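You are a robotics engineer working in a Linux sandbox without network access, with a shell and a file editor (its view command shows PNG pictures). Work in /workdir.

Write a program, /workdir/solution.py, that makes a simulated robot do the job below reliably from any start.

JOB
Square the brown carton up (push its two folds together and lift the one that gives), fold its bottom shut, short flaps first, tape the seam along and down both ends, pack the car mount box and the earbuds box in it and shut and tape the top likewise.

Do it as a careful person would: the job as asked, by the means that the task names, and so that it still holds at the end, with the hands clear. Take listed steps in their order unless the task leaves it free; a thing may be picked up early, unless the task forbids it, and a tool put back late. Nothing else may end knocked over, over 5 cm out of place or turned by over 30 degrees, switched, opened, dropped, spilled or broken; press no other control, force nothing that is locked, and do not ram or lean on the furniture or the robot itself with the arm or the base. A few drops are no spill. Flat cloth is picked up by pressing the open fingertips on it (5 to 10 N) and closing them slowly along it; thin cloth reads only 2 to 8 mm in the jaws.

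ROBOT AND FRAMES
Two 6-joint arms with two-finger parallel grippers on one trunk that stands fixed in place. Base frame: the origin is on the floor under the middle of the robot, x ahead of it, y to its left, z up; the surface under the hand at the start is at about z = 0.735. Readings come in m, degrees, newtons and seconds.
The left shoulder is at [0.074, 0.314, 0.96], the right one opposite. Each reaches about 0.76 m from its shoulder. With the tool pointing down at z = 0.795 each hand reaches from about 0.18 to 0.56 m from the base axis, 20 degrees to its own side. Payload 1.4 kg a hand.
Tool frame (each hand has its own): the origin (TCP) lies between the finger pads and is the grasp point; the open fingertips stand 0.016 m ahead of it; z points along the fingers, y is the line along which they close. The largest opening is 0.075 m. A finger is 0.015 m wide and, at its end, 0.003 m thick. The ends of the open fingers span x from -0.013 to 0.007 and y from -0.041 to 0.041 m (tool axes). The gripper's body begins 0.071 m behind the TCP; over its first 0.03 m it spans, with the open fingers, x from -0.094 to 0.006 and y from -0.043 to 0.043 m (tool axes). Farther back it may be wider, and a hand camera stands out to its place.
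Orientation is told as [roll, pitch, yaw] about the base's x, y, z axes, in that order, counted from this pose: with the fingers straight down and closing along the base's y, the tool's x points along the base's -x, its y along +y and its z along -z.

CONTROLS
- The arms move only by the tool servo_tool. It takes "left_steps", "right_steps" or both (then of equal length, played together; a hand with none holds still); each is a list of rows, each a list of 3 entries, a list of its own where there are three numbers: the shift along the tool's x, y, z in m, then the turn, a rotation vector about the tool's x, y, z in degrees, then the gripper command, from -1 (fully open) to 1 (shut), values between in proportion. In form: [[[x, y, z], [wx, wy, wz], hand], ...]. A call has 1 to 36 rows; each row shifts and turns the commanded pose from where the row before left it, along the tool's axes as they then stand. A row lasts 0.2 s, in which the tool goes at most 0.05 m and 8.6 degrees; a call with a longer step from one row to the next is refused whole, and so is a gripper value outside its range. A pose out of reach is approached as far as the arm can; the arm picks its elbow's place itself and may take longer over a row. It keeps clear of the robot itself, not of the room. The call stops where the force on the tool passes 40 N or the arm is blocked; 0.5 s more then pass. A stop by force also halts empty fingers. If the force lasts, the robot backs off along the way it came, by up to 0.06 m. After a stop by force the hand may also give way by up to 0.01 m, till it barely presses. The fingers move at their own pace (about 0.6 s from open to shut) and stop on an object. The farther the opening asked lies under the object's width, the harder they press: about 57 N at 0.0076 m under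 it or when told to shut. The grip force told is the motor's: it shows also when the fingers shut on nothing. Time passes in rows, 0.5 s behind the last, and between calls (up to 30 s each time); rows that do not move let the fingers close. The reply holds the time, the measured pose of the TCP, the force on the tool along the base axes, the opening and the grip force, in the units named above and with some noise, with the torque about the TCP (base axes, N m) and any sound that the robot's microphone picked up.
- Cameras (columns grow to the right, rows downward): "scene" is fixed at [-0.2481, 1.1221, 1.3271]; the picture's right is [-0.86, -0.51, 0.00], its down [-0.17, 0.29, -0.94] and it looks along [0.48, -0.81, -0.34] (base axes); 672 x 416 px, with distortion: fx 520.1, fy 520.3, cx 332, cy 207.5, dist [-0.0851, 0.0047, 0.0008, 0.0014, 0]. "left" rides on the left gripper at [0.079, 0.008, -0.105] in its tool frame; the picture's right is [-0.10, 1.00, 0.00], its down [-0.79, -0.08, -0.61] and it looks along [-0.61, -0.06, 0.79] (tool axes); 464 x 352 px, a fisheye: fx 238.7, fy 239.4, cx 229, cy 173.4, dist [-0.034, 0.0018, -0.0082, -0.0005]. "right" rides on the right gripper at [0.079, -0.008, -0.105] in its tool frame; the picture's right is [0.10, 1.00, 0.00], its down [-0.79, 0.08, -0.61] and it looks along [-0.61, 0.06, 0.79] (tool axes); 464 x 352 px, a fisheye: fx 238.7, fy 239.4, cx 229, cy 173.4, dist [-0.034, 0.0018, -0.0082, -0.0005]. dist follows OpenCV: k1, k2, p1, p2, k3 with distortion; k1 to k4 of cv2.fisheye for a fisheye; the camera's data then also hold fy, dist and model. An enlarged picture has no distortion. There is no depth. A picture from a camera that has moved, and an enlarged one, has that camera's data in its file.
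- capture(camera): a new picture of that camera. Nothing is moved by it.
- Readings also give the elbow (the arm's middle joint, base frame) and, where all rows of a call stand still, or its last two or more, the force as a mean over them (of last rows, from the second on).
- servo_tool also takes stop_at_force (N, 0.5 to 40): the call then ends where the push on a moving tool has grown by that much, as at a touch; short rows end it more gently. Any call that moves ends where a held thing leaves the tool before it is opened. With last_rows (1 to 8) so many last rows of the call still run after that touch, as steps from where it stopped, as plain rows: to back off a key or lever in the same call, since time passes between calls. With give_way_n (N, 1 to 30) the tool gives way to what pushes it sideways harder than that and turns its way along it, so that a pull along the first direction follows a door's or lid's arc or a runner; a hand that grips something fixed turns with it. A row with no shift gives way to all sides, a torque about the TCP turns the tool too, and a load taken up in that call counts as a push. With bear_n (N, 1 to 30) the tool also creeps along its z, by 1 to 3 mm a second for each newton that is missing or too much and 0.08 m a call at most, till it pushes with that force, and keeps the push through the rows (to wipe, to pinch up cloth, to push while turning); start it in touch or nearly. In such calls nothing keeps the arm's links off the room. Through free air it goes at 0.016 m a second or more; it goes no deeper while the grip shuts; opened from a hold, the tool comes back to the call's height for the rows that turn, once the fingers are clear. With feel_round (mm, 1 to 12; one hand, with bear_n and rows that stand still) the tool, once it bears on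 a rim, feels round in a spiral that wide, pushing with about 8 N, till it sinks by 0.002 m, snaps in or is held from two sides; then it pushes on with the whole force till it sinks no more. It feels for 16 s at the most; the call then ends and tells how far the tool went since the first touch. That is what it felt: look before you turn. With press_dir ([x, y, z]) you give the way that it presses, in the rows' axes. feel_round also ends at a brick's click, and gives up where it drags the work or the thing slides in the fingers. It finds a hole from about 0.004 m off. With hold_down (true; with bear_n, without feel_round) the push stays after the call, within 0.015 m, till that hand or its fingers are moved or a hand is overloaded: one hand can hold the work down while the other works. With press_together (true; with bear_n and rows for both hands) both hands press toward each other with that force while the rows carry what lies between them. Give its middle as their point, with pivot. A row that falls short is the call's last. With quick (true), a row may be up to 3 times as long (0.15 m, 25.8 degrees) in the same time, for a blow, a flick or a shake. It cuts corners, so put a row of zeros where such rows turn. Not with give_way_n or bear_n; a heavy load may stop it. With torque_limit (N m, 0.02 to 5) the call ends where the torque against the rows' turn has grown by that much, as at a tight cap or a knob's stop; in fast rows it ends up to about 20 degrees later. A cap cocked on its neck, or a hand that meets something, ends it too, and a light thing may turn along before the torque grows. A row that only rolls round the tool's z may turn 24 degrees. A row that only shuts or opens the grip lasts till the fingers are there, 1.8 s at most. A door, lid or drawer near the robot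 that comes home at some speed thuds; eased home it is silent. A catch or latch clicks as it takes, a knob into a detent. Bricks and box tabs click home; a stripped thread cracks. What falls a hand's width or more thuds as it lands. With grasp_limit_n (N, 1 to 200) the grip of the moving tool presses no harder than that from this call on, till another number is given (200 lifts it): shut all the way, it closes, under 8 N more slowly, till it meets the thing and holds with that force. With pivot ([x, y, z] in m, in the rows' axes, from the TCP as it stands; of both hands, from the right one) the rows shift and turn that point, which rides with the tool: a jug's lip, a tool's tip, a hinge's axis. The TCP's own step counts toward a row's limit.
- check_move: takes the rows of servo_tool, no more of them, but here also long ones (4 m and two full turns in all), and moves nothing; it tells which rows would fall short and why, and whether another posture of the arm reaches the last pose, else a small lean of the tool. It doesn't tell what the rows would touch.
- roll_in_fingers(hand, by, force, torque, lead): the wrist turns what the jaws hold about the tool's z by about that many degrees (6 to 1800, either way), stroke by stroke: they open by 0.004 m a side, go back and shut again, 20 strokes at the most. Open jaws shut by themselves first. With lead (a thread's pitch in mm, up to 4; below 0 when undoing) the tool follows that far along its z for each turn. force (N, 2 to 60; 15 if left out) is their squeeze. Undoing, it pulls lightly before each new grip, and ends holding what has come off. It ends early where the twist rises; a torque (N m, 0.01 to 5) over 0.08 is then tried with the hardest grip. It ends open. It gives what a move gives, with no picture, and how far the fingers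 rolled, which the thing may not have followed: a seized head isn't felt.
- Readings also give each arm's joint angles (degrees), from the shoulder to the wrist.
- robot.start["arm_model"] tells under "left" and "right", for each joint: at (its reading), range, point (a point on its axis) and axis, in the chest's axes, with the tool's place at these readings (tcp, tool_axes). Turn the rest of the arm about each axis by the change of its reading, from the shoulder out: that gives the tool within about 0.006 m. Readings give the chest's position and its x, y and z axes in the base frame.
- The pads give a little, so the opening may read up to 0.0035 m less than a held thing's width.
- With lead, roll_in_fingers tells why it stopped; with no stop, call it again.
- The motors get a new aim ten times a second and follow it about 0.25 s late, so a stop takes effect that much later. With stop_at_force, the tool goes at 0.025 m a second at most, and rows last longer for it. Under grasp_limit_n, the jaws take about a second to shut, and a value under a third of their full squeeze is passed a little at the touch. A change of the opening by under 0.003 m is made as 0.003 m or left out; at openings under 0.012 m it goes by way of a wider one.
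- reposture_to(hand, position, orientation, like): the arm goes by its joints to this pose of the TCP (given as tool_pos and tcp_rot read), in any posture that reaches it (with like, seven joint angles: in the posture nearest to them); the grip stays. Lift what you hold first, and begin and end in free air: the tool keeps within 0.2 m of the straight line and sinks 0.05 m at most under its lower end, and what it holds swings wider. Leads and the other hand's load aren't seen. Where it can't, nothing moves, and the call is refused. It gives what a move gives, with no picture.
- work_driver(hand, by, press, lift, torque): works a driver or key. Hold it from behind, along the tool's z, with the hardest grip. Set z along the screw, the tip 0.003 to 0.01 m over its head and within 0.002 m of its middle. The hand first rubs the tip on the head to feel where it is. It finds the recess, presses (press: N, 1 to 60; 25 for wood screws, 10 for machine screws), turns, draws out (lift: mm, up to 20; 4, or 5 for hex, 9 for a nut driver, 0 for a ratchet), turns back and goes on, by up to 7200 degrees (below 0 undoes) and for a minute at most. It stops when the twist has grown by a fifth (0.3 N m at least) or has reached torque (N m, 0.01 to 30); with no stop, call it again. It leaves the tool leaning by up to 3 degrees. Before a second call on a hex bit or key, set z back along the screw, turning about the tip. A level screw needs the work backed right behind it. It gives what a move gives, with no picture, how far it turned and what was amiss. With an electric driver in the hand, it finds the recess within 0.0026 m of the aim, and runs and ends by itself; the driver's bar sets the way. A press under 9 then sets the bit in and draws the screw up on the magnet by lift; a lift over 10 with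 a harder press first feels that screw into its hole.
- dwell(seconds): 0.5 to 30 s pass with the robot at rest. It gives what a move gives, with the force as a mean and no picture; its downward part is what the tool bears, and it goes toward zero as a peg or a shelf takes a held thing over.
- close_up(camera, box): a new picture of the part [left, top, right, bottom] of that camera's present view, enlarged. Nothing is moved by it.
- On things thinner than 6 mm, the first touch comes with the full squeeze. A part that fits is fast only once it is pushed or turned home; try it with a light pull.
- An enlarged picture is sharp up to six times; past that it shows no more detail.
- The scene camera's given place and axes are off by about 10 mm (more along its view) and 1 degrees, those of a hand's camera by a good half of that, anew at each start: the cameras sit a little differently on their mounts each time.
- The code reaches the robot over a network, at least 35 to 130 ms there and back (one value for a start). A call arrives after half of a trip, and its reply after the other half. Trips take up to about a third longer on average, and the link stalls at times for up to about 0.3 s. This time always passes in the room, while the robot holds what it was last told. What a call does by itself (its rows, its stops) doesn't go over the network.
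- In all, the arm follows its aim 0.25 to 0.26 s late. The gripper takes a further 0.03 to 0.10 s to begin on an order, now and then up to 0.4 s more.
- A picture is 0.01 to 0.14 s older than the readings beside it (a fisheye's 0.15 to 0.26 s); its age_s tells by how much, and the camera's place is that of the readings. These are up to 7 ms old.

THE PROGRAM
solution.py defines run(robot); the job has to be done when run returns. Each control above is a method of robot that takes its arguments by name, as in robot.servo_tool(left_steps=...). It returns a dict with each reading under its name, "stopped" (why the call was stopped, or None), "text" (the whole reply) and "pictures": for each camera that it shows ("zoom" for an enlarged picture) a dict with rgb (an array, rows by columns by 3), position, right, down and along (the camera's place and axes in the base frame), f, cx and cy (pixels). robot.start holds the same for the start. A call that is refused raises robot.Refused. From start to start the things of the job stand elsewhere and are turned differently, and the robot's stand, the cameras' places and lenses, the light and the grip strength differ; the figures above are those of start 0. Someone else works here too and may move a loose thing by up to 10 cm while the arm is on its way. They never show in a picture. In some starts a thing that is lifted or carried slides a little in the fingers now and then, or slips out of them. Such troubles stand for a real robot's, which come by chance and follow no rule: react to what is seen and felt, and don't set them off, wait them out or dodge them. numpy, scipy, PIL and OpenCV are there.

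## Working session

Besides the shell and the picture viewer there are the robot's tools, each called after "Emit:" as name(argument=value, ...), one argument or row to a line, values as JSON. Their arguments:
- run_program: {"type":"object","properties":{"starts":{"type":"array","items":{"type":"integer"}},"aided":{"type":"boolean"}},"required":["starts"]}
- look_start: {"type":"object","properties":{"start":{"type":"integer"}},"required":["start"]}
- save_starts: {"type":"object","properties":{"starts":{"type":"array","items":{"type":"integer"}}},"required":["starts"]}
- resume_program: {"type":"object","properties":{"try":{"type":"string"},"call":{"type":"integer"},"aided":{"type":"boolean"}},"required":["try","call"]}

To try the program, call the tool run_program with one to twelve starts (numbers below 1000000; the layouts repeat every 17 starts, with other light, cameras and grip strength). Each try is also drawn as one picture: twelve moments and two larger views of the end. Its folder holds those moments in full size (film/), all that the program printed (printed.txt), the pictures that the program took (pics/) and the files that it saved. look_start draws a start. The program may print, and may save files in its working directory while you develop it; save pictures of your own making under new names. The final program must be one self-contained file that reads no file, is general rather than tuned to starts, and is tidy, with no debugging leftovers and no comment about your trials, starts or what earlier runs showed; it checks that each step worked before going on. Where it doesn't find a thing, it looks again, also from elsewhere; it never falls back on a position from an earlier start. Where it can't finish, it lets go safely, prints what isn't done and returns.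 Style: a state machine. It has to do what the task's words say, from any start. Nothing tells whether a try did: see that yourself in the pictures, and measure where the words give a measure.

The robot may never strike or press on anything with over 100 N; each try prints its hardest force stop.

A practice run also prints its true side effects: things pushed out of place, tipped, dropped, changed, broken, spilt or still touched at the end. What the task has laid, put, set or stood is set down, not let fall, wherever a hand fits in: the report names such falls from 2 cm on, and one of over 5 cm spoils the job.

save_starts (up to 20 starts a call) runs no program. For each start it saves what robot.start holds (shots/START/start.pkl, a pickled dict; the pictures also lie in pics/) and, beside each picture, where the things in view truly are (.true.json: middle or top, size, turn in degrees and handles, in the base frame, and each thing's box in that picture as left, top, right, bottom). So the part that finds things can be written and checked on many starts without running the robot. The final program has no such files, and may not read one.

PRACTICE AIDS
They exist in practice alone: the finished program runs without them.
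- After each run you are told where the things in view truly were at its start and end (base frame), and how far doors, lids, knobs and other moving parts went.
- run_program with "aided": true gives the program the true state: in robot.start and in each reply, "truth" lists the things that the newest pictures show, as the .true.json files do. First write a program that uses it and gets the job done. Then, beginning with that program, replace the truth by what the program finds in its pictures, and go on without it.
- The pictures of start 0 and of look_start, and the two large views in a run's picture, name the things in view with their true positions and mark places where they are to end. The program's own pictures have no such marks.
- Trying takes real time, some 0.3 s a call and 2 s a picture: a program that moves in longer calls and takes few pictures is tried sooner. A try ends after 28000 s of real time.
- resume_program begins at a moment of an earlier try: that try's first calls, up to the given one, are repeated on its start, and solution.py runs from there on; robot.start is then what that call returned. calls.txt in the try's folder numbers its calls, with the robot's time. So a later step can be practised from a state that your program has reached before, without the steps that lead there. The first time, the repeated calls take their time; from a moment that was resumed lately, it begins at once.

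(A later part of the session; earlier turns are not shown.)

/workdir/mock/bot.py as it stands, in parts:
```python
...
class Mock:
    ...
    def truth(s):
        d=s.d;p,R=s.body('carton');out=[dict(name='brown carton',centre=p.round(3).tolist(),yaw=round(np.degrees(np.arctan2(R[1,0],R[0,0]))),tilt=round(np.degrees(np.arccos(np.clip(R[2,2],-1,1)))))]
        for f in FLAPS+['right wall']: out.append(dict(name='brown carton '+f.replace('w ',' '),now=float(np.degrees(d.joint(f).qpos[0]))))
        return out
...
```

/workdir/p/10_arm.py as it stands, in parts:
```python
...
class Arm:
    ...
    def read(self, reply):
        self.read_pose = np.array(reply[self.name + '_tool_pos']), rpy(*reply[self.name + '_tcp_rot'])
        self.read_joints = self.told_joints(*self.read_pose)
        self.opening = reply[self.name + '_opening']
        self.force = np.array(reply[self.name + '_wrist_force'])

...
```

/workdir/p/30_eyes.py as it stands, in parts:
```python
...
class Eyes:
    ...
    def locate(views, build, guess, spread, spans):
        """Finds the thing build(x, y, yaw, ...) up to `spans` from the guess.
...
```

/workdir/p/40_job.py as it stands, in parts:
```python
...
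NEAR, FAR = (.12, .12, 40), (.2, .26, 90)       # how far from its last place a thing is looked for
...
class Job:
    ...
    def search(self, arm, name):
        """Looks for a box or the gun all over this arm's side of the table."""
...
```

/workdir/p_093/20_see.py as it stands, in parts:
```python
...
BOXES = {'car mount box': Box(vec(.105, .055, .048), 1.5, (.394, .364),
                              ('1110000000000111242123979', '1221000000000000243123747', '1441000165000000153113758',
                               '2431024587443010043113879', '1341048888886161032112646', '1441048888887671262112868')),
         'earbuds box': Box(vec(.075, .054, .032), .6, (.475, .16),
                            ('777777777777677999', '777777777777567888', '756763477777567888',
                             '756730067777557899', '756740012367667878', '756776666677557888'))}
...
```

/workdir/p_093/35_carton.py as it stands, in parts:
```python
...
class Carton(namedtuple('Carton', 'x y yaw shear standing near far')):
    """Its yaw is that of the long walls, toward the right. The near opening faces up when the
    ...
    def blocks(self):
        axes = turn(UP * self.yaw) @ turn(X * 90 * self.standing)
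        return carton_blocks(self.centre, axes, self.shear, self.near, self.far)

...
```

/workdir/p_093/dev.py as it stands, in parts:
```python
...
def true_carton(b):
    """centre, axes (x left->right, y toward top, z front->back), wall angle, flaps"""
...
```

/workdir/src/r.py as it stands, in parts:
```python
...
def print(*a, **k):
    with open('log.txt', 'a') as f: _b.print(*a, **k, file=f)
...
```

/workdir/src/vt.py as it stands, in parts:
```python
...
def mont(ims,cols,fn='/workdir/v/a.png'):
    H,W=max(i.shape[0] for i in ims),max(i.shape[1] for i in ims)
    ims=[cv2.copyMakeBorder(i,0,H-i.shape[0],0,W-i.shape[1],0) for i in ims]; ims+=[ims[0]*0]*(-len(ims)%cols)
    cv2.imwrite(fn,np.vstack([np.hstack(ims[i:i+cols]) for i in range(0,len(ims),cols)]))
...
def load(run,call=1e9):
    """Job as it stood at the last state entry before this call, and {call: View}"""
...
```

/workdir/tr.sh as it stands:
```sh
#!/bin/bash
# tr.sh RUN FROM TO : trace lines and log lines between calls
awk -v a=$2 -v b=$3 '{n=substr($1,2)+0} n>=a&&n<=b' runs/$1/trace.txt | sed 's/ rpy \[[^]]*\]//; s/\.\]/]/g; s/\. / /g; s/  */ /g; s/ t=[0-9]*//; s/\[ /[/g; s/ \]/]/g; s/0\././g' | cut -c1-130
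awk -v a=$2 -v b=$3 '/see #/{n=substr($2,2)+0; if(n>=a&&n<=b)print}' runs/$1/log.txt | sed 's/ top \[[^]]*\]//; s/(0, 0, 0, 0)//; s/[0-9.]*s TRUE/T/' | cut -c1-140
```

```bash
cd /workdir && ./tr.sh 095_start35 168 190 | grep -v " l n"; grep -E "hold #|HEARD|STOPPED" runs/095_start35/log.txt | cut -c1-200| tail -4; ./tr.sh 095_start36 233 246| grep -v " l n";  grep -E "hold #|HEARD|STOPPED" runs/095_start36/log.txt | tail -3| cut -c1-250;  ./tr.sh 095_start25 575 588| grep -v " l n"; cat > src/t1.py <<'E'
exec(open('/workdir/src/vt.py').read())
ims=[]
for run,c0 in (('095_start35',203),('095_start36',258),('095_start25',601)):
    job,V=load(run,c0); ks=[k for k in V if c0<k<c0+14 and V[k].arm.name=='right']
    print(run,ks,[V[k].truth.get('red tape gun') for k in ks][1])
    ims+=[np.ascontiguousarray(V[k].lens['rgb'][...,::-1]) for k in ks[1:5]]
mont(ims,4)
E
python3 src/t1.py
```

```text
#169 approach:1097 r n=1 p [.398 -.426 .804] err [-0 2 -1] rot [0 0 0] F [-1 0 2] o .075 L5/0
#171 pick:1108 r n=4 p [.407 -.413 .769] err [-1 1 -1] rot [0 0 0] F [-0 -1 2] o .075 L6/0
#172 pick:1109 r n=6 p [.407 -.414 .768] err [-0 1 -2] rot [0 0 -0] F [-0 -1 2] o .022 L6/0
#174 tape:1530 r n=4 p [.392 -.437 .871] err [2 2 1] rot [0 -0 0] F [-0 0 -6] o .022 L31/5
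#175 run_strip:1570 r n=16 p [.439 -.268 .929] err [-1 2 -1] rot [1 0 -0] F [5 -3 -3] o .022 L25/5
#179 lift_clear:1730 r n=1 p [.455 -.422 1.046] err [1 3 11] rot [0 -2 1] F [2 -0 -0] o .000 L0/0
#180 free_hands:1740 r n=16 p [.398 -.433 .884] err [8 7 14] rot [3 -3 -0] F [-4 3 0] o .000 L2/0
#181 put:1155 r n=2 p [.38 -.457 .845] err [7 8 12] rot [3 -3 -0] F [1 -0 1] o .000 L6/0
#182 let_go:1145 r n=3 p [.404 -.447 .82] err [14 -7 30] rot [2 -6 -1] F [-6 -4 13] o .000 L29/3
#183 let_go:1146 r n=3 p [.404 -.447 .817] err [14 -7 47] rot [5 -7 -2] F [-10 -4 18] o .000 L46/5
#184 let_go:1149 r n=1 p [.404 -.447 .815] err [14 -7 45] rot [4 -7 -2] F [-11 -4 24] o .000 L65/9
#185 let_go:1150 r n=4 p [.428 -.456 .8] err [38 -16 30] rot [-2 -12 0] F [1 -2 9] o .075 L64/13
#186 put:1157 r n=4 p [.364 -.477 .873] err [1 1 3] rot [1 -1 -0] F [1 2 -3] o .075 L7/1
#190 lift_clear:1730 r n=1 p [.387 -.448 .86] err [1 -1 3] rot [-0 -1 -0] F [0 -0 -1] o .075 L8/0
  hold #176 tape gun px 21199 same 0.18
STOPPED 303.6 stopped in row 1 (right hand): the held thing left the tool; the commanded pose is now the measured one
#234 approach:1097 r n=1 p [.4 -.424 .801] err [-3 2 -4] rot [0 0 -0] F [-0 1 1] o .075 L3/0
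#236 pick:1108 r n=4 p [.409 -.411 .768] err [-3 1 -2] rot [0 0 -0] F [-1 -0 2] o .075 L5/0
#237 pick:1109 r n=6 p [.41 -.411 .766] err [-2 0 -4] rot [0 0 -1] F [-0 -1 1] o .022 L5/1
#239 tape:1530 r n=4 p [.395 -.434 .872] err [0 2 2] rot [0 -0 -1] F [1 -1 -8] o .022 L29/5
#240 run_strip:1570 r n=16 p [.438 -.268 .928] err [-2 2 -2] rot [0 1 -0] F [3 -1 -4] o .022 L26/4
#242 roll:1563 r n=5 p [.452 -.158 .898] err [12 2 23] rot [0 -4 1] F [0 0 -1] o .000 L0/0
#245 lift_clear:1730 r n=1 p [.474 -.308 1.016] err [0 0 0] rot [0 -0 -0] F [3 -0 -0] o .012 L2/0
#246 lift_clear:1732 r n=4 p [.433 -.323 1.048] err [-0 1 1] rot [-0 -0 0] F [1 0 -2] o .012 L6/0
HEARD 333.4 snap
  hold #241 tape gun px 21941 same 0.45
STOPPED 424.6 stopped in row 5 (right hand): the held thing left the tool; the commanded pose is now the measured one
#575 approach:1097 r n=17 p [.38 -.449 .869] err [-1 2 -1] rot [-0 0 0] F [-0 1 1] o .075 L3/1
#577 approach:1097 r n=1 p [.389 -.438 .831] err [-2 -1 -2] rot [0 0 0] F [0 -1 1] o .075 L5/0
#579 approach:1097 r n=1 p [.398 -.423 .802] err [-2 0 -2] rot [0 0 0] F [0 0 1] o .075 L5/0
#581 pick:1108 r n=4 p [.408 -.409 .769] err [-2 2 -1] rot [0 0 0] F [-1 1 2] o .075 L5/1
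#582 pick:1109 r n=6 p [.409 -.41 .767] err [-1 1 -3] rot [0 0 -1] F [0 -0 2] o .022 L5/1
#584 tape:1530 r n=4 p [.395 -.433 .872] err [2 2 2] rot [1 -0 -0] F [-0 0 -7] o .022 L29/5
#585 run_strip:1570 r n=16 p [.442 -.263 .95] err [2 7 20] rot [1 -2 1] F [-1 1 0] o .000 L0/0
#588 lift_clear:1730 r n=1 p [.463 -.419 1.057] err [-1 1 1] rot [0 -0 0] F [1 -1 0] o .012 L2/0
095_start35 [207, 210, 212, 214, 216] {'name': 'red tape gun', 'centre': [0.461, -0.384, 0.79], 'size': [0.307, 0.125, 0.058], 'yaw': 84.0, 'tilt': 90, 'foot_top_z': [0.677, 0.904], 'handles': [[0.452, -0.477, 0.773]]}
095_start36 [262, 265, 267, 269, 271] {'name': 'red tape gun', 'centre': [0.437, -0.366, 0.79], 'size': [0.307, 0.125, 0.058], 'yaw': 84.0, 'tilt': 90, 'foot_top_z': [0.677, 0.904], 'handles': [[0.428, -0.459, 0.773]]}
095_start25 [605, 608, 610, 612, 614] {'name': 'red tape gun', 'centre': [0.497, -0.432, 0.79], 'size': [0.307, 0.125, 0.058], 'yaw': 96.0, 'tilt': 90, 'foot_top_z': [0.677, 0.904], 'handles': [[0.506, -0.525, 0.773]]}
```

View /workdir/v/a.png

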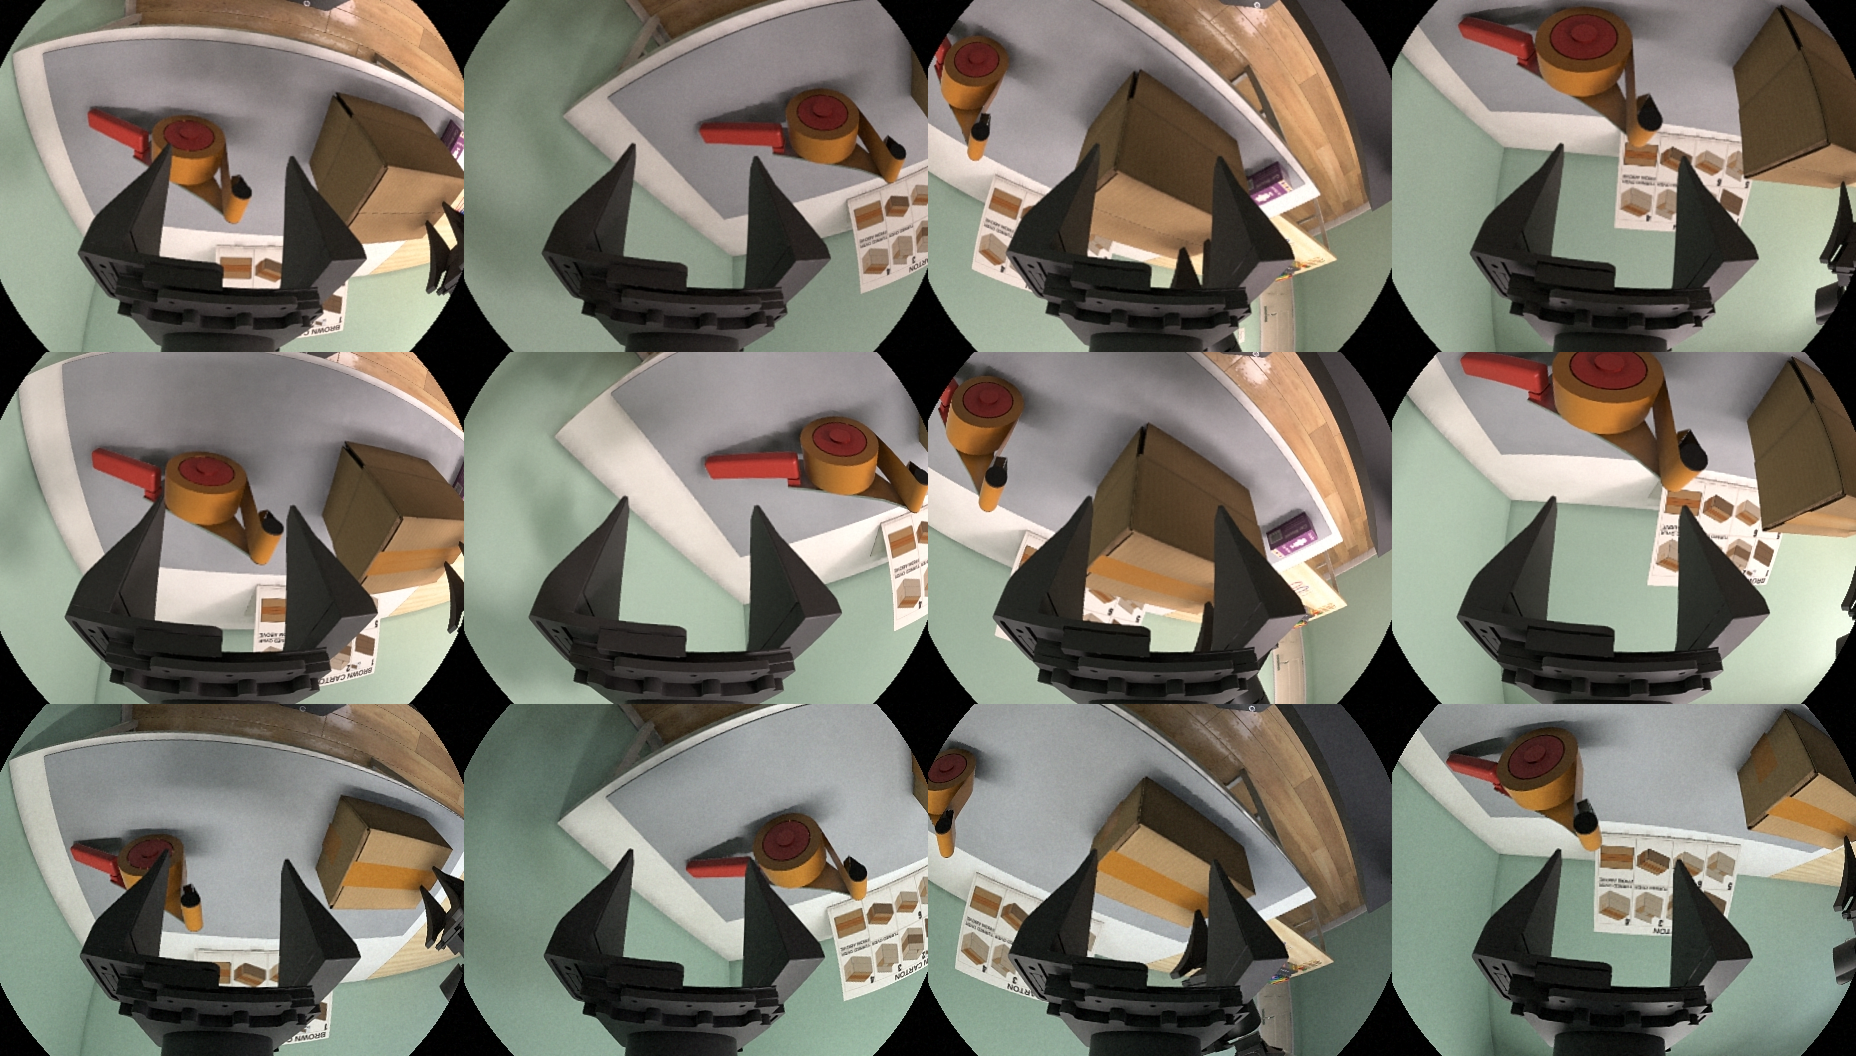

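```bash
cd /workdir && ./tr.sh 095_start21 360 394 | grep -v "look:\|rest:\|let_go"; sed -n '/== fold_short_flaps t=.* call 392/,/call 437/p' runs/095_start12/log.txt | cut -c1-220 | head -24; ./tr.sh 095_start12 392 400
```

```text
#360 pick:1108 l n=5 p [.386 .239 .747] err [-6 -1 0] rot [-1 1 0] F [1 1 2] o .075 L6/0
#361 pick:1109 l n=6 p [.386 .238 .747] err [-6 -2 0] rot [-1 1 0] F [1 1 3] o .053 L6/0
#363 pack:1691 l n=4 p [.385 .235 .85] err [-1 -3 3] rot [-0 -0 -0] F [0 1 -3] o .053 L8/1
#364 pack:1692 l n=8 p [.358 .248 .971] err [-2 -2 1] rot [-0 0 -0] F [3 -1 2] o .053 L5/1
#369 pack:1697 l n=8 p [.398 .025 .97] err [-2 -1 -0] rot [0 0 -0] F [-6 6 -5] o .053 L2/0
#371 pack:1699 l n=4 p [.399 .028 .891] err [-1 2 1] rot [0 0 0] F [-1 0 1] o .053 L6/0
#372 pack:1700 l n=4 p [.394 .028 .825] err [-5 2 -2] rot [1 1 0] F [-4 2 0] o .053 L5/0
#377 pack:1702 l n=7 p [.376 .026 .965] err [0 -1 5] rot [-1 -0 0] F [1 1 -2] o .070 L7/1
#382 holds:1039 l n=6 p [.411 .038 .961] err [-2 -0 1] rot [-0 0 -0] F [-4 6 -3] o .075 L6/1
#385 fold_short_flaps:1437 l n=14 p [.412 .166 .957] err [-2 0 1] rot [-0 0 0] F [5 0 2] o .000 L4/1
#385 fold_short_flaps:1437 r n=14 p [.407 -.128 .958] err [-4 1 1] rot [-0 -0 -0] F [6 1 2] o .000 L3/1
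#386 fold_short_flaps:1438 l n=2 p [.412 .165 .898] err [-2 -1 1] rot [-0 0 -0] F [2 0 1] o .000 L5/0
#386 fold_short_flaps:1438 r n=2 p [.407 -.127 .9] err [-4 1 4] rot [0 -0 0] F [-3 -1 -0] o .000 L8/0
#387 fold_short_flaps:1439 l n=11 p [.406 .077 .844] err [-6 1 -4] rot [-0 2 -0] F [0 0 4] o .000 L26/5
#387 fold_short_flaps:1439 r n=11 p [.404 -.037 .84] err [-8 1 -7] rot [0 2 1] F [-2 -2 2] o .000 L27/6
#388 fold_short_flaps:1442 l n=6 p [.408 .085 .829] err [-4 -7 28] rot [-2 1 -0] F [-6 -4 21] o .000 L72/11
#388 fold_short_flaps:1442 r n=6 p [.398 -.075 .788] err [-14 -19 -14] rot [-4 3 -1] F [-1 2 4] o .000 L30/5
#390 fold_short_flaps:1445 l n=9 p [.413 .151 .958] err [-0 0 1] rot [-0 -0 0] F [2 -0 -1] o .000 L7/1
#390 fold_short_flaps:1445 r n=9 p [.407 -.115 .957] err [-4 -1 1] rot [0 0 0] F [1 1 -0] o .000 L4/0
#394 lift_clear:1730 l n=1 p [.346 .132 1.022] err [0 -1 2] rot [-0 -0 -0] F [-1 0 -2] o .075 L5/0
  see #367 q=0.78 (0.410 0.019 yaw -90 sh 89 UP ) T [0.417 0.012 0.793] yaw 89 wall 90 {'kb': 91, 'fb': 91, 'lb': 100, 'lt': 1, 'rb': 98, 'r
  see #380 q=0.74 (0.412 0.019 yaw -91 sh 89 UP ) T [0.417 0.012 0.793] yaw 89 wall 90 {'kb': 91, 'fb': 91, 'lb': 99, 'lt': 1, 'rb': 98, 'rt
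  see #393 q=0.66 (0.415 0.021 yaw -91 sh 89 UP (0, 30, 0, 30)) T [0.42  0.018 0.793] yaw 89 wall 90 {'kb': 91, 'fb': 91, 'lb': 100, 'lt': 1
== fold_short_flaps t=659 call 392
TEXT 680.4 ['right hand out of reach, approached as far as the arm can: row 4 (row 4: the arm would meet the other arm; short by 0.01 m and 1.0 degrees)']
fold_short_flaps: it found no way there; nothing moved
TEXT 681.7 ['left hand out of reach, approached as far as the arm can: row 1 (row 1: the arm would meet the other arm; short by 0.021 m and 3.0 degrees)']
  see #407 q=0.63 (0.412 0.026 yaw -90 sh 91 UP (0, 0, 0, 0)) 0.9s TRUE [0.421 0.028 0.793] yaw 89 top [ 0. -0.  1.] wall 90 {'kb': 91, 'fb': 91, 'ft': -2, 'lb': 99, 'lt': 102, 'rb': 98, 'rt': 102}
== fold_short_flaps t=693 call 407
TEXT 712.7 ['right hand out of reach, approached as far as the arm can: row 2 (row 2: the arm would meet the other arm; short by 0.008 m and 1.0 degrees)']
fold_short_flaps: it found no way there; nothing moved
TEXT 714.0 ['left hand out of reach, approached as far as the arm can: row 1 (row 1: the arm would meet the other arm; short by 0.022 m and 3.0 degrees)']
  see #422 q=0.60 (0.413 0.032 yaw -90 sh 90 UP (0, 0, 0, 0)) 1.0s TRUE [0.421 0.028 0.793] yaw 89 top [-0.  0.  1.] wall 90 {'kb': 90, 'fb': 91, 'ft': -2, 'lb': 99, 'lt': 103, 'rb': 97, 'rt': 103}
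== fold_short_flaps t=725 call 422
TEXT 745.1 ['left hand out of reach, approached as far as the arm can: row 2 (row 2: the arm would meet the other arm; short by 0.004 m and 1.0 degrees)']
fold_short_flaps: it found no way there; nothing moved
STOPPED 752.5 stopped in row 15 (right hand): the force on the tool passed its limit at 40 N (the readings are from after the stop); the commanded pose is now the measured one
  see #437 q=0.62 (0.445 -0.029 yaw -107 sh 92 UP (0, 0, 0, 0)) 1.2s TRUE [ 0.453 -0.024  0.793] yaw 74 top [ 0. -0.  1.] wall 90 {'kb': 90, 'kt': -1, 'fb': 90, 'ft': -1, 'lb': 98, 'lt': 103, 'rb': 97, 'rt': 102}
== fold_short_flaps t=760 call 437
#392 rest:1182 l n=13 p [.335 .306 .974] err [-1 1 1] rot [0 -0 -0] F [-1 -1 0] o .075 L5/1
#393 fold_short_flaps:1437 l n=14 p [.414 .18 .957] err [-0 0 -0] rot [0 0 0] F [2 1 1] o .000 L4/1
#393 fold_short_flaps:1437 r n=14 p [.41 -.116 .956] err [-3 -1 -1] rot [0 0 0] F [3 1 2] o .000 L5/0
#394 fold_short_flaps:1438 l n=3 p [.415 .179 .898] err [1 -1 1] rot [0 -0 -0] F [1 0 2] o .000 L6/0
#394 fold_short_flaps:1438 r n=3 p [.412 -.114 .898] err [-1 0 1] rot [0 -0 0] F [-1 -1 1] o .000 L6/0
#395 fold_short_flaps:1439 l n=11 p [.409 .089 .843] err [-5 -1 -4] rot [-0 2 -1] F [-2 4 4] o .000 L27/6
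#395 fold_short_flaps:1439 r n=11 p [.409 -.028 .839] err [-5 -4 -8] rot [-1 1 0] F [-3 -5 3] o .000 L27/5
#396 fold_short_flaps:1442 l n=6 p [.402 .126 .791] err [-12 19 -11] rot [4 3 1] F [0 -4 2] o .000 L28/5
#396 fold_short_flaps:1442 r n=6 p [.399 -.067 .784] err [-14 -25 -17] rot [-5 3 -1] F [1 4 2] o .000 L26/5
#398 fold_short_flaps:1445 l n=11 p [.412 .101 .827] err [-3 -64 -130] rot [17 6 4] F [-0 5 -3] o .000 L154/18
#398 fold_short_flaps:1445 r n=11 p [.412 -.037 .823] err [-1 62 -133] rot [-17 5 -4] F [-0 -5 0] o .000 L0/0
#399 lift_clear:1730 l n=15 p [.414 .099 .83] err [2 -1 3] rot [-0 -1 0] F [0 4 -1] o .012 L0/0
#400 lift_clear:1730 r n=1 p [.412 -.037 .825] err [0 -0 2] rot [0 0 -0] F [3 -0 -0] o .012 L5/0
```

```bash
cd /workdir && ./tr.sh 095_start22 96 134 | grep -v "look:\|rest:\|tip_up"; grep -A8 "call 117" runs/095_start22/log.txt | cut -c1-200
```

```text
#109 true_up:1410 l n=6 p [.344 .032 1.027] err [0 1 1] rot [-0 -0 0] F [1 -2 1] o .075 L5/1
#109 true_up:1410 r n=6 p [.468 -.183 1.018] err [-2 2 0] rot [0 -0 0] F [2 1 2] o .000 L5/0
#110 true_up:1411 l n=3 p [.344 -.001 .97] err [-1 0 -0] rot [-0 0 -0] F [1 1 1] o .075 L6/0
#110 true_up:1411 r n=3 p [.469 -.176 .97] err [-1 4 2] rot [0 -0 0] F [4 0 1] o .000 L1/0
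#111 true_up:1412 l n=5 p [.344 -.002 .969] err [-1 0 -1] rot [0 -0 0] F [1 0 3] o .003 L5/0
#112 true_up:1413 r n=13 p [.468 -.178 .967] err [-2 1 -1] rot [0 0 0] F [-0 0 -2] o .000 L6/0
#113 true_up:1414 l n=4 p [.345 -.001 .968] err [-0 1 -2] rot [0 -0 0] F [-1 -0 2] o .075 L5/0
#114 true_up:1415 l n=3 p [.345 .033 1.028] err [1 2 2] rot [0 -0 0] F [-0 -0 -1] o .075 L8/1
#114 true_up:1415 r n=3 p [.469 -.183 1.02] err [-2 1 2] rot [0 -0 0] F [-2 1 -2] o .000 L2/0
#118 fold_short_flaps:1437 l n=6 p [.413 .132 1.03] err [-2 3 1] rot [-0 -0 0] F [4 -0 2] o .000 L3/1
#118 fold_short_flaps:1437 r n=6 p [.431 -.162 1.031] err [-2 2 2] rot [-0 -0 0] F [-1 2 -1] o .000 L3/1
#119 fold_short_flaps:1438 l n=2 p [.415 .132 .972] err [0 2 3] rot [-0 -0 0] F [3 -1 1] o .000 L1/0
#119 fold_short_flaps:1438 r n=2 p [.431 -.164 .97] err [-2 -0 1] rot [-0 0 -0] F [5 1 1] o .000 L3/1
#120 fold_short_flaps:1439 l n=11 p [.414 .044 .912] err [-6 4 -8] rot [1 2 -0] F [-3 4 3] o .000 L24/5
#120 fold_short_flaps:1439 r n=11 p [.421 -.077 .913] err [-6 -3 -7] rot [-1 2 0] F [1 -0 4] o .000 L23/5
#121 fold_short_flaps:1442 l n=6 p [.41 .077 .861] err [-9 20 -12] rot [4 3 1] F [-1 -3 3] o .000 L28/6
#121 fold_short_flaps:1442 r n=6 p [.416 -.111 .86] err [-12 -20 -13] rot [-5 3 -1] F [-2 1 2] o .000 L23/4
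#123 fold_short_flaps:1445 l n=11 p [.417 .055 .901] err [1 -60 -128] rot [17 7 4] F [-2 4 -1] o .000 L0/0
#123 fold_short_flaps:1445 r n=11 p [.423 -.085 .903] err [-8 64 -126] rot [-17 5 -4] F [0 -4 -2] o .000 L152/18
#124 lift_clear:1730 l n=1 p [.418 .054 .908] err [2 -1 7] rot [-1 -1 -0] F [4 -0 -2] o .012 L4/0
#125 lift_clear:1732 l n=5 p [.408 .059 .989] err [-1 -9 9] rot [-3 -2 -0] F [-4 2 -3] o .012 L10/3
#127 lift_clear:1730 r n=15 p [.424 -.065 .884] err [5 14 -20] rot [-1 -0 -1] F [0 0 1] o .012 L1/0
#128 free_hands:1742 l n=13 p [.331 .293 .965] err [2 -10 -6] rot [-4 -1 -1] F [3 0 1] o .075 L16/4
#128 free_hands:1742 r n=13 p [.334 -.303 .973] err [-2 0 1] rot [-0 0 0] F [6 0 2] o .075 L4/0
#134 lift_clear:1730 l n=1 p [.373 .07 1.055] err [0 -0 -0] rot [-0 0 0] F [-2 1 -2] o .075 L2/0
  see #96 q=0.78 (0.436 -0.044 yaw -89 sh 92 ly ) T [ 0.447 -0.042  0.82 ] yaw -90 wall 92 {'lt': 1}
  see #108 q=0.80 (0.421 -0.033 yaw -87 sh 97 UP ) T [ 0.432 -0.033  0.867] yaw -87 wall 84 {'kb': 2, 'ft': 2, 'lt': 1}
  see #117 q=0.79 (0.424 -0.017 yaw -87 sh 87 UP ) T [ 0.433 -0.02   0.867] yaw -87 wall 95 {'kb': 1, 'fb': -1, 'ft': 1, 'lt': 1, 'rb': 1}
  see #133 q=0.62 (0.445 -0.057 yaw -104 sh 93 UP ) T [ 0.456 -0.057  0.867] yaw -105 wall 87 {'fb': -1, 'ft': 1, 'lb': 99, 'lt': 1, 'rb': 1
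== fold_short_flaps t=205 call 117
TEXT 225.7 ['left hand out of reach, approached as far as the arm can: row 4 (row 4: the arm would meet the other arm; short by 0.005 m and 1.0 degrees)']
fold_short_flaps: it found no way there; nothing moved
TEXT 229.9 ['right hand out of reach, approached as far as the arm can: row 3 (row 3: the arm would meet the other arm; short by 0.004 m and 0.0 degrees)']
  see #133 q=0.62 (0.445 -0.057 yaw -104 sh 93 UP (0, 0, 0, 0)) 1.2s TRUE [ 0.456 -0.057  0.867] yaw -105 top [ 0. -0. -1.] wall 87 {'fb': -1, 'ft': 1, 'lb': 99, 'lt': 1, 'rb': 102}
== fold_short_flaps t=238 call 133
!! reach left [ 0.584 -0.02   1.024] [  0. -47. -32.] [31. 58. 14. 62. 89. -1.] -16.1
TROUBLE t=238 call 133 the left hand does not reach [ 0.58 -0.02  1.02]
fold_short_flaps: the left hand does not reach [ 0.58 -0.02  1.02]
```

```bash
cd /workdir && cat > src/t1.py <<'E'
exec(open('/workdir/src/vt.py').read())
import re
for run in sorted(glob.glob('runs/09[35]_start*')):
    run=run[5:]; T=open(f'/workdir/runs/{run}/trace.txt').read().split('\n')
    tr=[int(l.split()[0][1:])+1 for l in T if ' holds:' in l]
    for k in tr:
        rel=[l for l in T if ' let_go:' in l and k-14<int(l.split()[0][1:])<k]
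        if not rel: continue
        hand=np.array(re.search(r' p \[([^]]*)\]',rel[-2]).group(1).split(),float)
        job,V=load(run,k); v=V[k]; c=job.carton; name=list(BOXES)[len(job.packed)]
        job.views=[v]; x,q=job.eyes.locate([v],lambda *x: Carton(*x,*c[4:]).blocks(),c[:4],[8],NEAR)
        b=types.SimpleNamespace(robot=None,fresh=v.truth)
        try: tc=true_carton(b)[0]
        except Exception: continue
        if name not in v.truth: continue
        d=np.array(v.truth[name]['centre'])-tc
        print(run[1:],k,name[:3],'true off y %3.0f'%(d[1]*1e3),'| hand-both %3.0f'%((hand[1]-c.y)*1e3),'| hand-top %3.0f q%.2f'%((hand[1]-x[1])*1e3,q),'dx %3.0f'%((x[0]-c.x)*1e3), 'true x %3.0f'%(d[0]*1e3))
E
python3 src/t1.py
```

```text
93_start14 374 car true off y   1 | hand-both   0 | hand-top   5 q0.87 dx   5 true x -13
93_start14 405 ear true off y   5 | hand-both   2 | hand-top   7 q0.86 dx   6 true x -16
93_start20 438 car true off y  -5 | hand-both  -4 | hand-top  -0 q0.88 dx   6 true x -17
93_start20 469 ear true off y   2 | hand-both   1 | hand-top   3 q0.87 dx   2 true x -16
93_start26 349 car true off y  -5 | hand-both  -4 | hand-top  -1 q0.78 dx   3 true x -16
93_start26 380 ear true off y   0 | hand-both  -0 | hand-top   4 q0.84 dx   3 true x -10
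93_start27 406 car true off y  -4 | hand-both  -2 | hand-top  -1 q0.83 dx   3 true x -14
93_start27 437 ear true off y  -1 | hand-both  -0 | hand-top   2 q0.85 dx   5 true x -16
93_start33 347 car true off y  -3 | hand-both  -4 | hand-top   0 q0.87 dx   3 true x -12
93_start33 378 ear true off y   3 | hand-both   2 | hand-top   6 q0.85 dx   5 true x -11
95_start12 359 car true off y  -6 | hand-both  -2 | hand-top  -1 q0.82 dx   6 true x -20
95_start12 391 ear true off y  -0 | hand-both   1 | hand-top   4 q0.82 dx   3 true x -11
95_start14 344 car true off y  -6 | hand-both  -4 | hand-top  -2 q0.88 dx   6 true x -17
95_start14 376 ear true off y   3 | hand-both   1 | hand-top   6 q0.89 dx   7 true x -17
95_start21 341 car true off y  -3 | hand-both  -2 | hand-top  -2 q0.89 dx   7 true x -16
95_start21 383 ear true off y  12 | hand-both   1 | hand-top  13 q0.71 dx  10 true x -16
95_start23 345 car true off y  -6 | hand-both  -3 | hand-top  -4 q0.89 dx   2 true x -13
95_start23 377 ear true off y   3 | hand-both   2 | hand-top   5 q0.87 dx   2 true x -13
95_start25 380 car true off y  -2 | hand-both  -3 | hand-top   1 q0.84 dx   2 true x -10
95_start25 412 ear true off y  -1 | hand-both  -1 | hand-top   3 q0.86 dx   3 true x -12
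95_start28 334 car true off y  -4 | hand-both  -1 | hand-top  -0 q0.81 dx   4 true x -12
95_start28 366 ear true off y   4 | hand-both   4 | hand-top   8 q0.83 dx   3 true x  -6
95_start30 464 car true off y  -5 | hand-both  -2 | hand-top  -1 q0.89 dx   3 true x -10
95_start30 496 ear true off y   1 | hand-both   1 | hand-top   5 q0.91 dx   1 true x  -7
95_start32 461 car true off y  -6 | hand-both  -2 | hand-top  -4 q0.87 dx   6 true x -17
95_start32 493 ear true off y   0 | hand-both  -1 | hand-top   2 q0.84 dx   7 true x -14
95_start41 327 car true off y  -7 | hand-both  -6 | hand-top  -5 q0.81 dx   5 true x  -9
95_start41 359 ear true off y   4 | hand-both   2 | hand-top   7 q0.77 dx   6 true x -11
```

```bash
cd /workdir && cat runs/*/log.txt 2>/dev/null | grep "^TEXT" | grep -i "hand out\|hand:" | sed -E 's/^TEXT [0-9.]+ //; s/[0-9]+\.?[0-9]*/N/g' | sort | uniq -c | sort -rn | head -20 | cut -c1-330
```

```text
     30 ['left hand out of reach, approached as far as the arm can: row N (row N: the arm would meet the other arm; short by N m and N degrees)']
      7 ['right hand out of reach, approached as far as the arm can: row N (row N: the arm would meet the other arm; short by N m and N degrees)']
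      3 ["right hand out of reach, approached as far as the arm can: row N (row N: the arm can't take that pose from this posture; short by N m and N degrees)"]
      3 ["left hand out of reach, approached as far as the arm can: row N (row N: the arm would meet the robot's body; short by N m and N degrees)"]
```

```bash
cd /workdir && ./tr.sh 095_start32 71 83 | grep -v "look:"; ./tr.sh 095_start32 341 356 | grep -v "look:\|rest:"; sed -n '/== pack t=.* call 341/,/call 430/p' runs/095_start32/log.txt | cut -c1-125 | grep -v "^pack\|^make_room"; ./tr.sh 095_start32 408 413 | grep -v "look:\|rest:"; grep TEXT runs/095_start25/log.txt | cut -c1-200; ./tr.sh 095_start25 484 489
```

```text
#72 square:1310 l n=10 p [.435 .058 .821] err [0 -1 -0] rot [-0 -0 -0] F [-2 1 1] o .000 L4/0
#72 square:1310 r n=10 p [.442 -.353 .821] err [-0 1 -0] rot [-0 0 -0] F [2 -1 0] o .010 L2/1
#73 square:1311 l n=3 p [.434 .059 .76] err [-1 -1 -1] rot [-0 0 0] F [1 1 1] o .000 L7/1
#73 square:1311 r n=3 p [.44 -.354 .76] err [-3 0 -1] rot [-0 0 -0] F [2 -1 2] o .010 L6/1
#74 square:1312 l n=4 p [.431 .064 .74] err [-3 4 1] rot [1 1 0] F [-3 2 8] o .000 L24/2
#74 square:1312 r n=4 p [.437 -.355 .746] err [-6 -1 7] rot [-0 1 -0] F [-4 2 8] o .010 L27/1
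#75 square:1314 l n=8 p [.431 .061 .742] err [-0 -3 4] rot [-1 0 -0] F [1 0 2] o .000 L7/1
#75 square:1314 r n=8 p [.436 -.313 .751] err [-0 2 4] rot [0 0 -0] F [3 -2 -1] o .010 L8/1
#76 square:1317 r n=2 p [.431 -.306 .747] err [-5 7 1] rot [2 1 -1] F [-4 -3 5] o .010 L18/2
#77 square:1321 l n=4 p [.431 .059 .742] err [-1 -2 4] rot [-1 0 -0] F [-4 6 3] o .000 L14/2
#77 square:1321 r n=4 p [.44 -.304 .776] err [1 0 -1] rot [1 -1 -0] F [1 -7 -2] o .011 L34/5
#78 square:1321 l n=3 p [.431 .059 .742] err [-1 -2 4] rot [-1 0 -0] F [-2 8 2] o .000 L19/3
#78 square:1321 r n=3 p [.443 -.3 .802] err [5 0 2] rot [0 -1 -0] F [-1 -10 -1] o .011 L38/6
#79 square:1321 l n=3 p [.431 .059 .743] err [-1 -2 5] rot [-1 0 0] F [-2 7 2] o .000 L24/4
#79 square:1321 r n=3 p [.443 -.296 .824] err [5 -0 1] rot [0 -2 0] F [0 -10 -1] o .011 L43/7
#80 square:1321 l n=1 p [.431 .058 .743] err [-1 -3 5] rot [-1 0 -0] F [-1 9 1] o .000 L32/6
#80 square:1321 r n=1 p [.444 -.293 .834] err [6 0 1] rot [0 -2 0] F [3 -12 -0] o .011 L49/8
#81 square:1321 l n=1 p [.43 .058 .743] err [-1 -3 5] rot [-1 0 -0] F [-1 11 0] o .000 L39/7
#81 square:1321 r n=1 p [.444 -.293 .835] err [5 1 2] rot [0 -1 0] F [-1 -13 2] o .011 L55/10
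#82 square:1321 l n=1 p [.433 .059 .742] err [2 -2 4] rot [-1 -0 0] F [1 2 1] o .000 L0/0
#82 square:1321 r n=1 p [.442 -.286 .834] err [4 8 1] rot [-1 -1 2] F [4 -2 0] o .010 L0/0
#83 lift_clear:1730 l n=1 p [.434 .057 .747] err [1 -3 5] rot [-1 -0 0] F [1 3 -1] o .011 L12/2
  see #71 q=0.90 (0.438 -0.143 yaw -89 sh 2 ly ) T [ 0.434 -0.154  0.748] yaw -89 wall 2 {}
#343 approach:1097 l n=5 p [.285 .205 .872] err [0 0 -1] rot [0 -0 -0] F [-1 1 1] o .075 L4/0
#345 approach:1097 l n=2 p [.28 .2 .832] err [0 0 -0] rot [0 -0 -0] F [0 0 2] o .075 L4/0
#347 approach:1097 l n=1 p [.275 .198 .801] err [-2 -0 -0] rot [-0 0 0] F [0 0 1] o .075 L3/0
#349 approach:1100 l n=3 p [.283 .2 .872] err [-0 -2 -0] rot [-0 -0 -0] F [-1 0 -2] o .075 L7/0
#350 approach:1097 l n=2 p [.262 .149 .873] err [-0 -3 0] rot [-0 -0 0] F [3 -1 0] o .075 L1/0
#352 approach:1097 l n=2 p [.261 .147 .858] err [4 -1 26] rot [-1 -1 1] F [-5 9 24] o .074 L29/2
#354 approach:1097 l n=1 p [.259 .148 .86] err [4 1 59] rot [-1 -1 1] F [-3 2 5] o .074 L0/0
#355 lift_clear:1730 l n=1 p [.259 .146 .86] err [0 -2 -0] rot [-0 -0 -0] F [-2 3 5] o .074 L3/0
#356 lift_clear:1732 l n=7 p [.261 .151 .977] err [-1 -1 -3] rot [-0 -0 0] F [-0 -1 -3] o .075 L9/0
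  see #341 q=0.86 (0.416 0.025 yaw -90 sh 89 UP ) T [0.412 0.018 0.793] yaw 89 wall 90 {'kb': 91, 'fb': 91, 'ft': 1, 'lb': 101, 'lt': 1, 'rb
== pack t=590 call 341
  spot #344 car mount box [ 0.299  0.211 31.   ] ([0.298, 0.204, 0.765], 120.0)
  spot #346 car mount box [ 0.299  0.212 30.   ] ([0.287, 0.18, 0.765], 121.0)
  spot #348 car mount box [ 0.278  0.162 33.   ] ([0.275, 0.155, 0.765], 122.0)
  spot #351 car mount box [ 0.277  0.16  32.   ] ([0.275, 0.155, 0.765], 122.0)
  spot #353 car mount box [ 0.277  0.161 32.   ] ([0.275, 0.155, 0.765], 122.0)
STOPPED 603.3 stopped in row 1 (left hand): the force on the tool passed its limit at 45 N (the readings are from after the s
TROUBLE t=603 call 354 stopped in row 1 (left hand): the force on the tool passed its limit at 45 N (the readings are from af
  see #364 q=0.79 (0.417 0.026 yaw -90 sh 90 UP (0, 0, 0, 0)) 1.1s TRUE [0.413 0.018 0.793] yaw 89 top [ 0. -0.  1.] wall 90 
== make_room t=614 call 364
  spot #366 car mount box [ 0.278  0.164 33.   ] ([0.275, 0.155, 0.765], 122.0)
  spot #368 car mount box [ 0.273  0.163 33.   ] ([0.275, 0.155, 0.765], 122.0)
STOPPED 621.0 stopped in row 1 (left hand): the force on the tool passed its limit at 52 N (the readings are from after the s
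TROUBLE t=621 call 369 stopped in row 1 (left hand): the force on the tool passed its limit at 52 N (the readings are from af
== make_room t=630 call 376
  spot #378 car mount box [ 0.276  0.16  33.   ] ([0.275, 0.155, 0.765], 122.0)
  spot #380 car mount box [ 0.277  0.164 30.   ] ([0.275, 0.155, 0.765], 122.0)
  spot #382 car mount box [ 0.277  0.163 31.   ] ([0.275, 0.155, 0.765], 122.0)
  spot #393 car mount box [ 0.297  0.214 29.   ] ([0.297, 0.203, 0.765], 120.0)
== pack t=646 call 393
  spot #396 car mount box [ 0.296  0.21  31.   ] ([0.297, 0.203, 0.765], 120.0)
  spot #398 car mount box [ 0.298  0.21  31.   ] ([0.297, 0.203, 0.765], 120.0)
  spot #400 car mount box [ 0.299  0.21  31.   ] ([0.297, 0.203, 0.765], 120.0)
  hold #406 car mount box px 9497 same 0.84
  see #408 q=0.85 (0.422 0.022 yaw -91 sh 90 UP (0, 0, 0, 0)) 0.7s TRUE [0.419 0.012 0.793] yaw 88 top [-0.  0.  1.] wall 90 
  hold #411 car mount box px 9497 same 0.79
TROUBLE t=671 call 412 the left hand is held up
  spot #424 car mount box [ 0.279  0.203 31.   ] ([0.277, 0.192, 0.765], 120.0)
  see #430 q=0.81 (0.411 0.019 yaw -91 sh 89 UP (0, 0, 0, 0)) 1.0s TRUE [0.407 0.012 0.793] yaw 89 top [-0.  0.  1.] wall 90 
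== make_room t=692 call 430
#410 pack:1697 l n=8 p [.407 .026 .971] err [-1 0 1] rot [-0 -0 -0] F [-4 4 -6] o .054 L4/0
#412 pack:1699 l n=4 p [.413 .025 .918] err [4 -1 28] rot [-2 -3 -0] F [-1 1 7] o .054 L30/3
#413 lift_clear:1730 l n=3 p [.377 .026 .932] err [1 1 3] rot [-0 -0 0] F [-0 -0 -2] o .054 L14/1
  see #408 q=0.85 (0.422 0.022 yaw -91 sh 90 UP ) T [0.419 0.012 0.793] yaw 88 wall 90 {'kb': 91, 'fb': 91, 'ft': 4, 'lb': 100, 'lt': 1, 'rb
TEXT 800.9 ["right hand out of reach, approached as far as the arm can: row 1 (row 1: the arm can't take that pose from this posture; short by 0.0 m and 4.0 degrees)"]
TEXT 893.5 ["right hand out of reach, approached as far as the arm can: row 1 (row 1: the arm can't take that pose from this posture; short by 0.0 m and 3.0 degrees)"]
#484 let_go:1145 r n=3 p [.387 -.44 .792] err [-3 0 2] rot [-0 0 -0] F [-0 -1 -2] o .022 L14/4
#485 let_go:1146 r n=3 p [.392 -.438 .778] err [2 2 8] rot [1 -2 -0] F [-1 0 1] o .022 L7/2
#486 let_go:1149 r n=1 p [.391 -.439 .773] err [1 1 3] rot [1 -1 -0] F [-2 -1 5] o .022 L15/3
#488 let_go:1150 r n=4 p [.392 -.44 .774] err [2 0 4] rot [1 -2 -0] F [-0 -0 1] o .075 L0/0
#489 lift_clear:1730 l n=1 p [.312 .394 .959] err [0 0 -0] rot [0 -0 -0] F [2 -1 0] o .045 L4/0
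```

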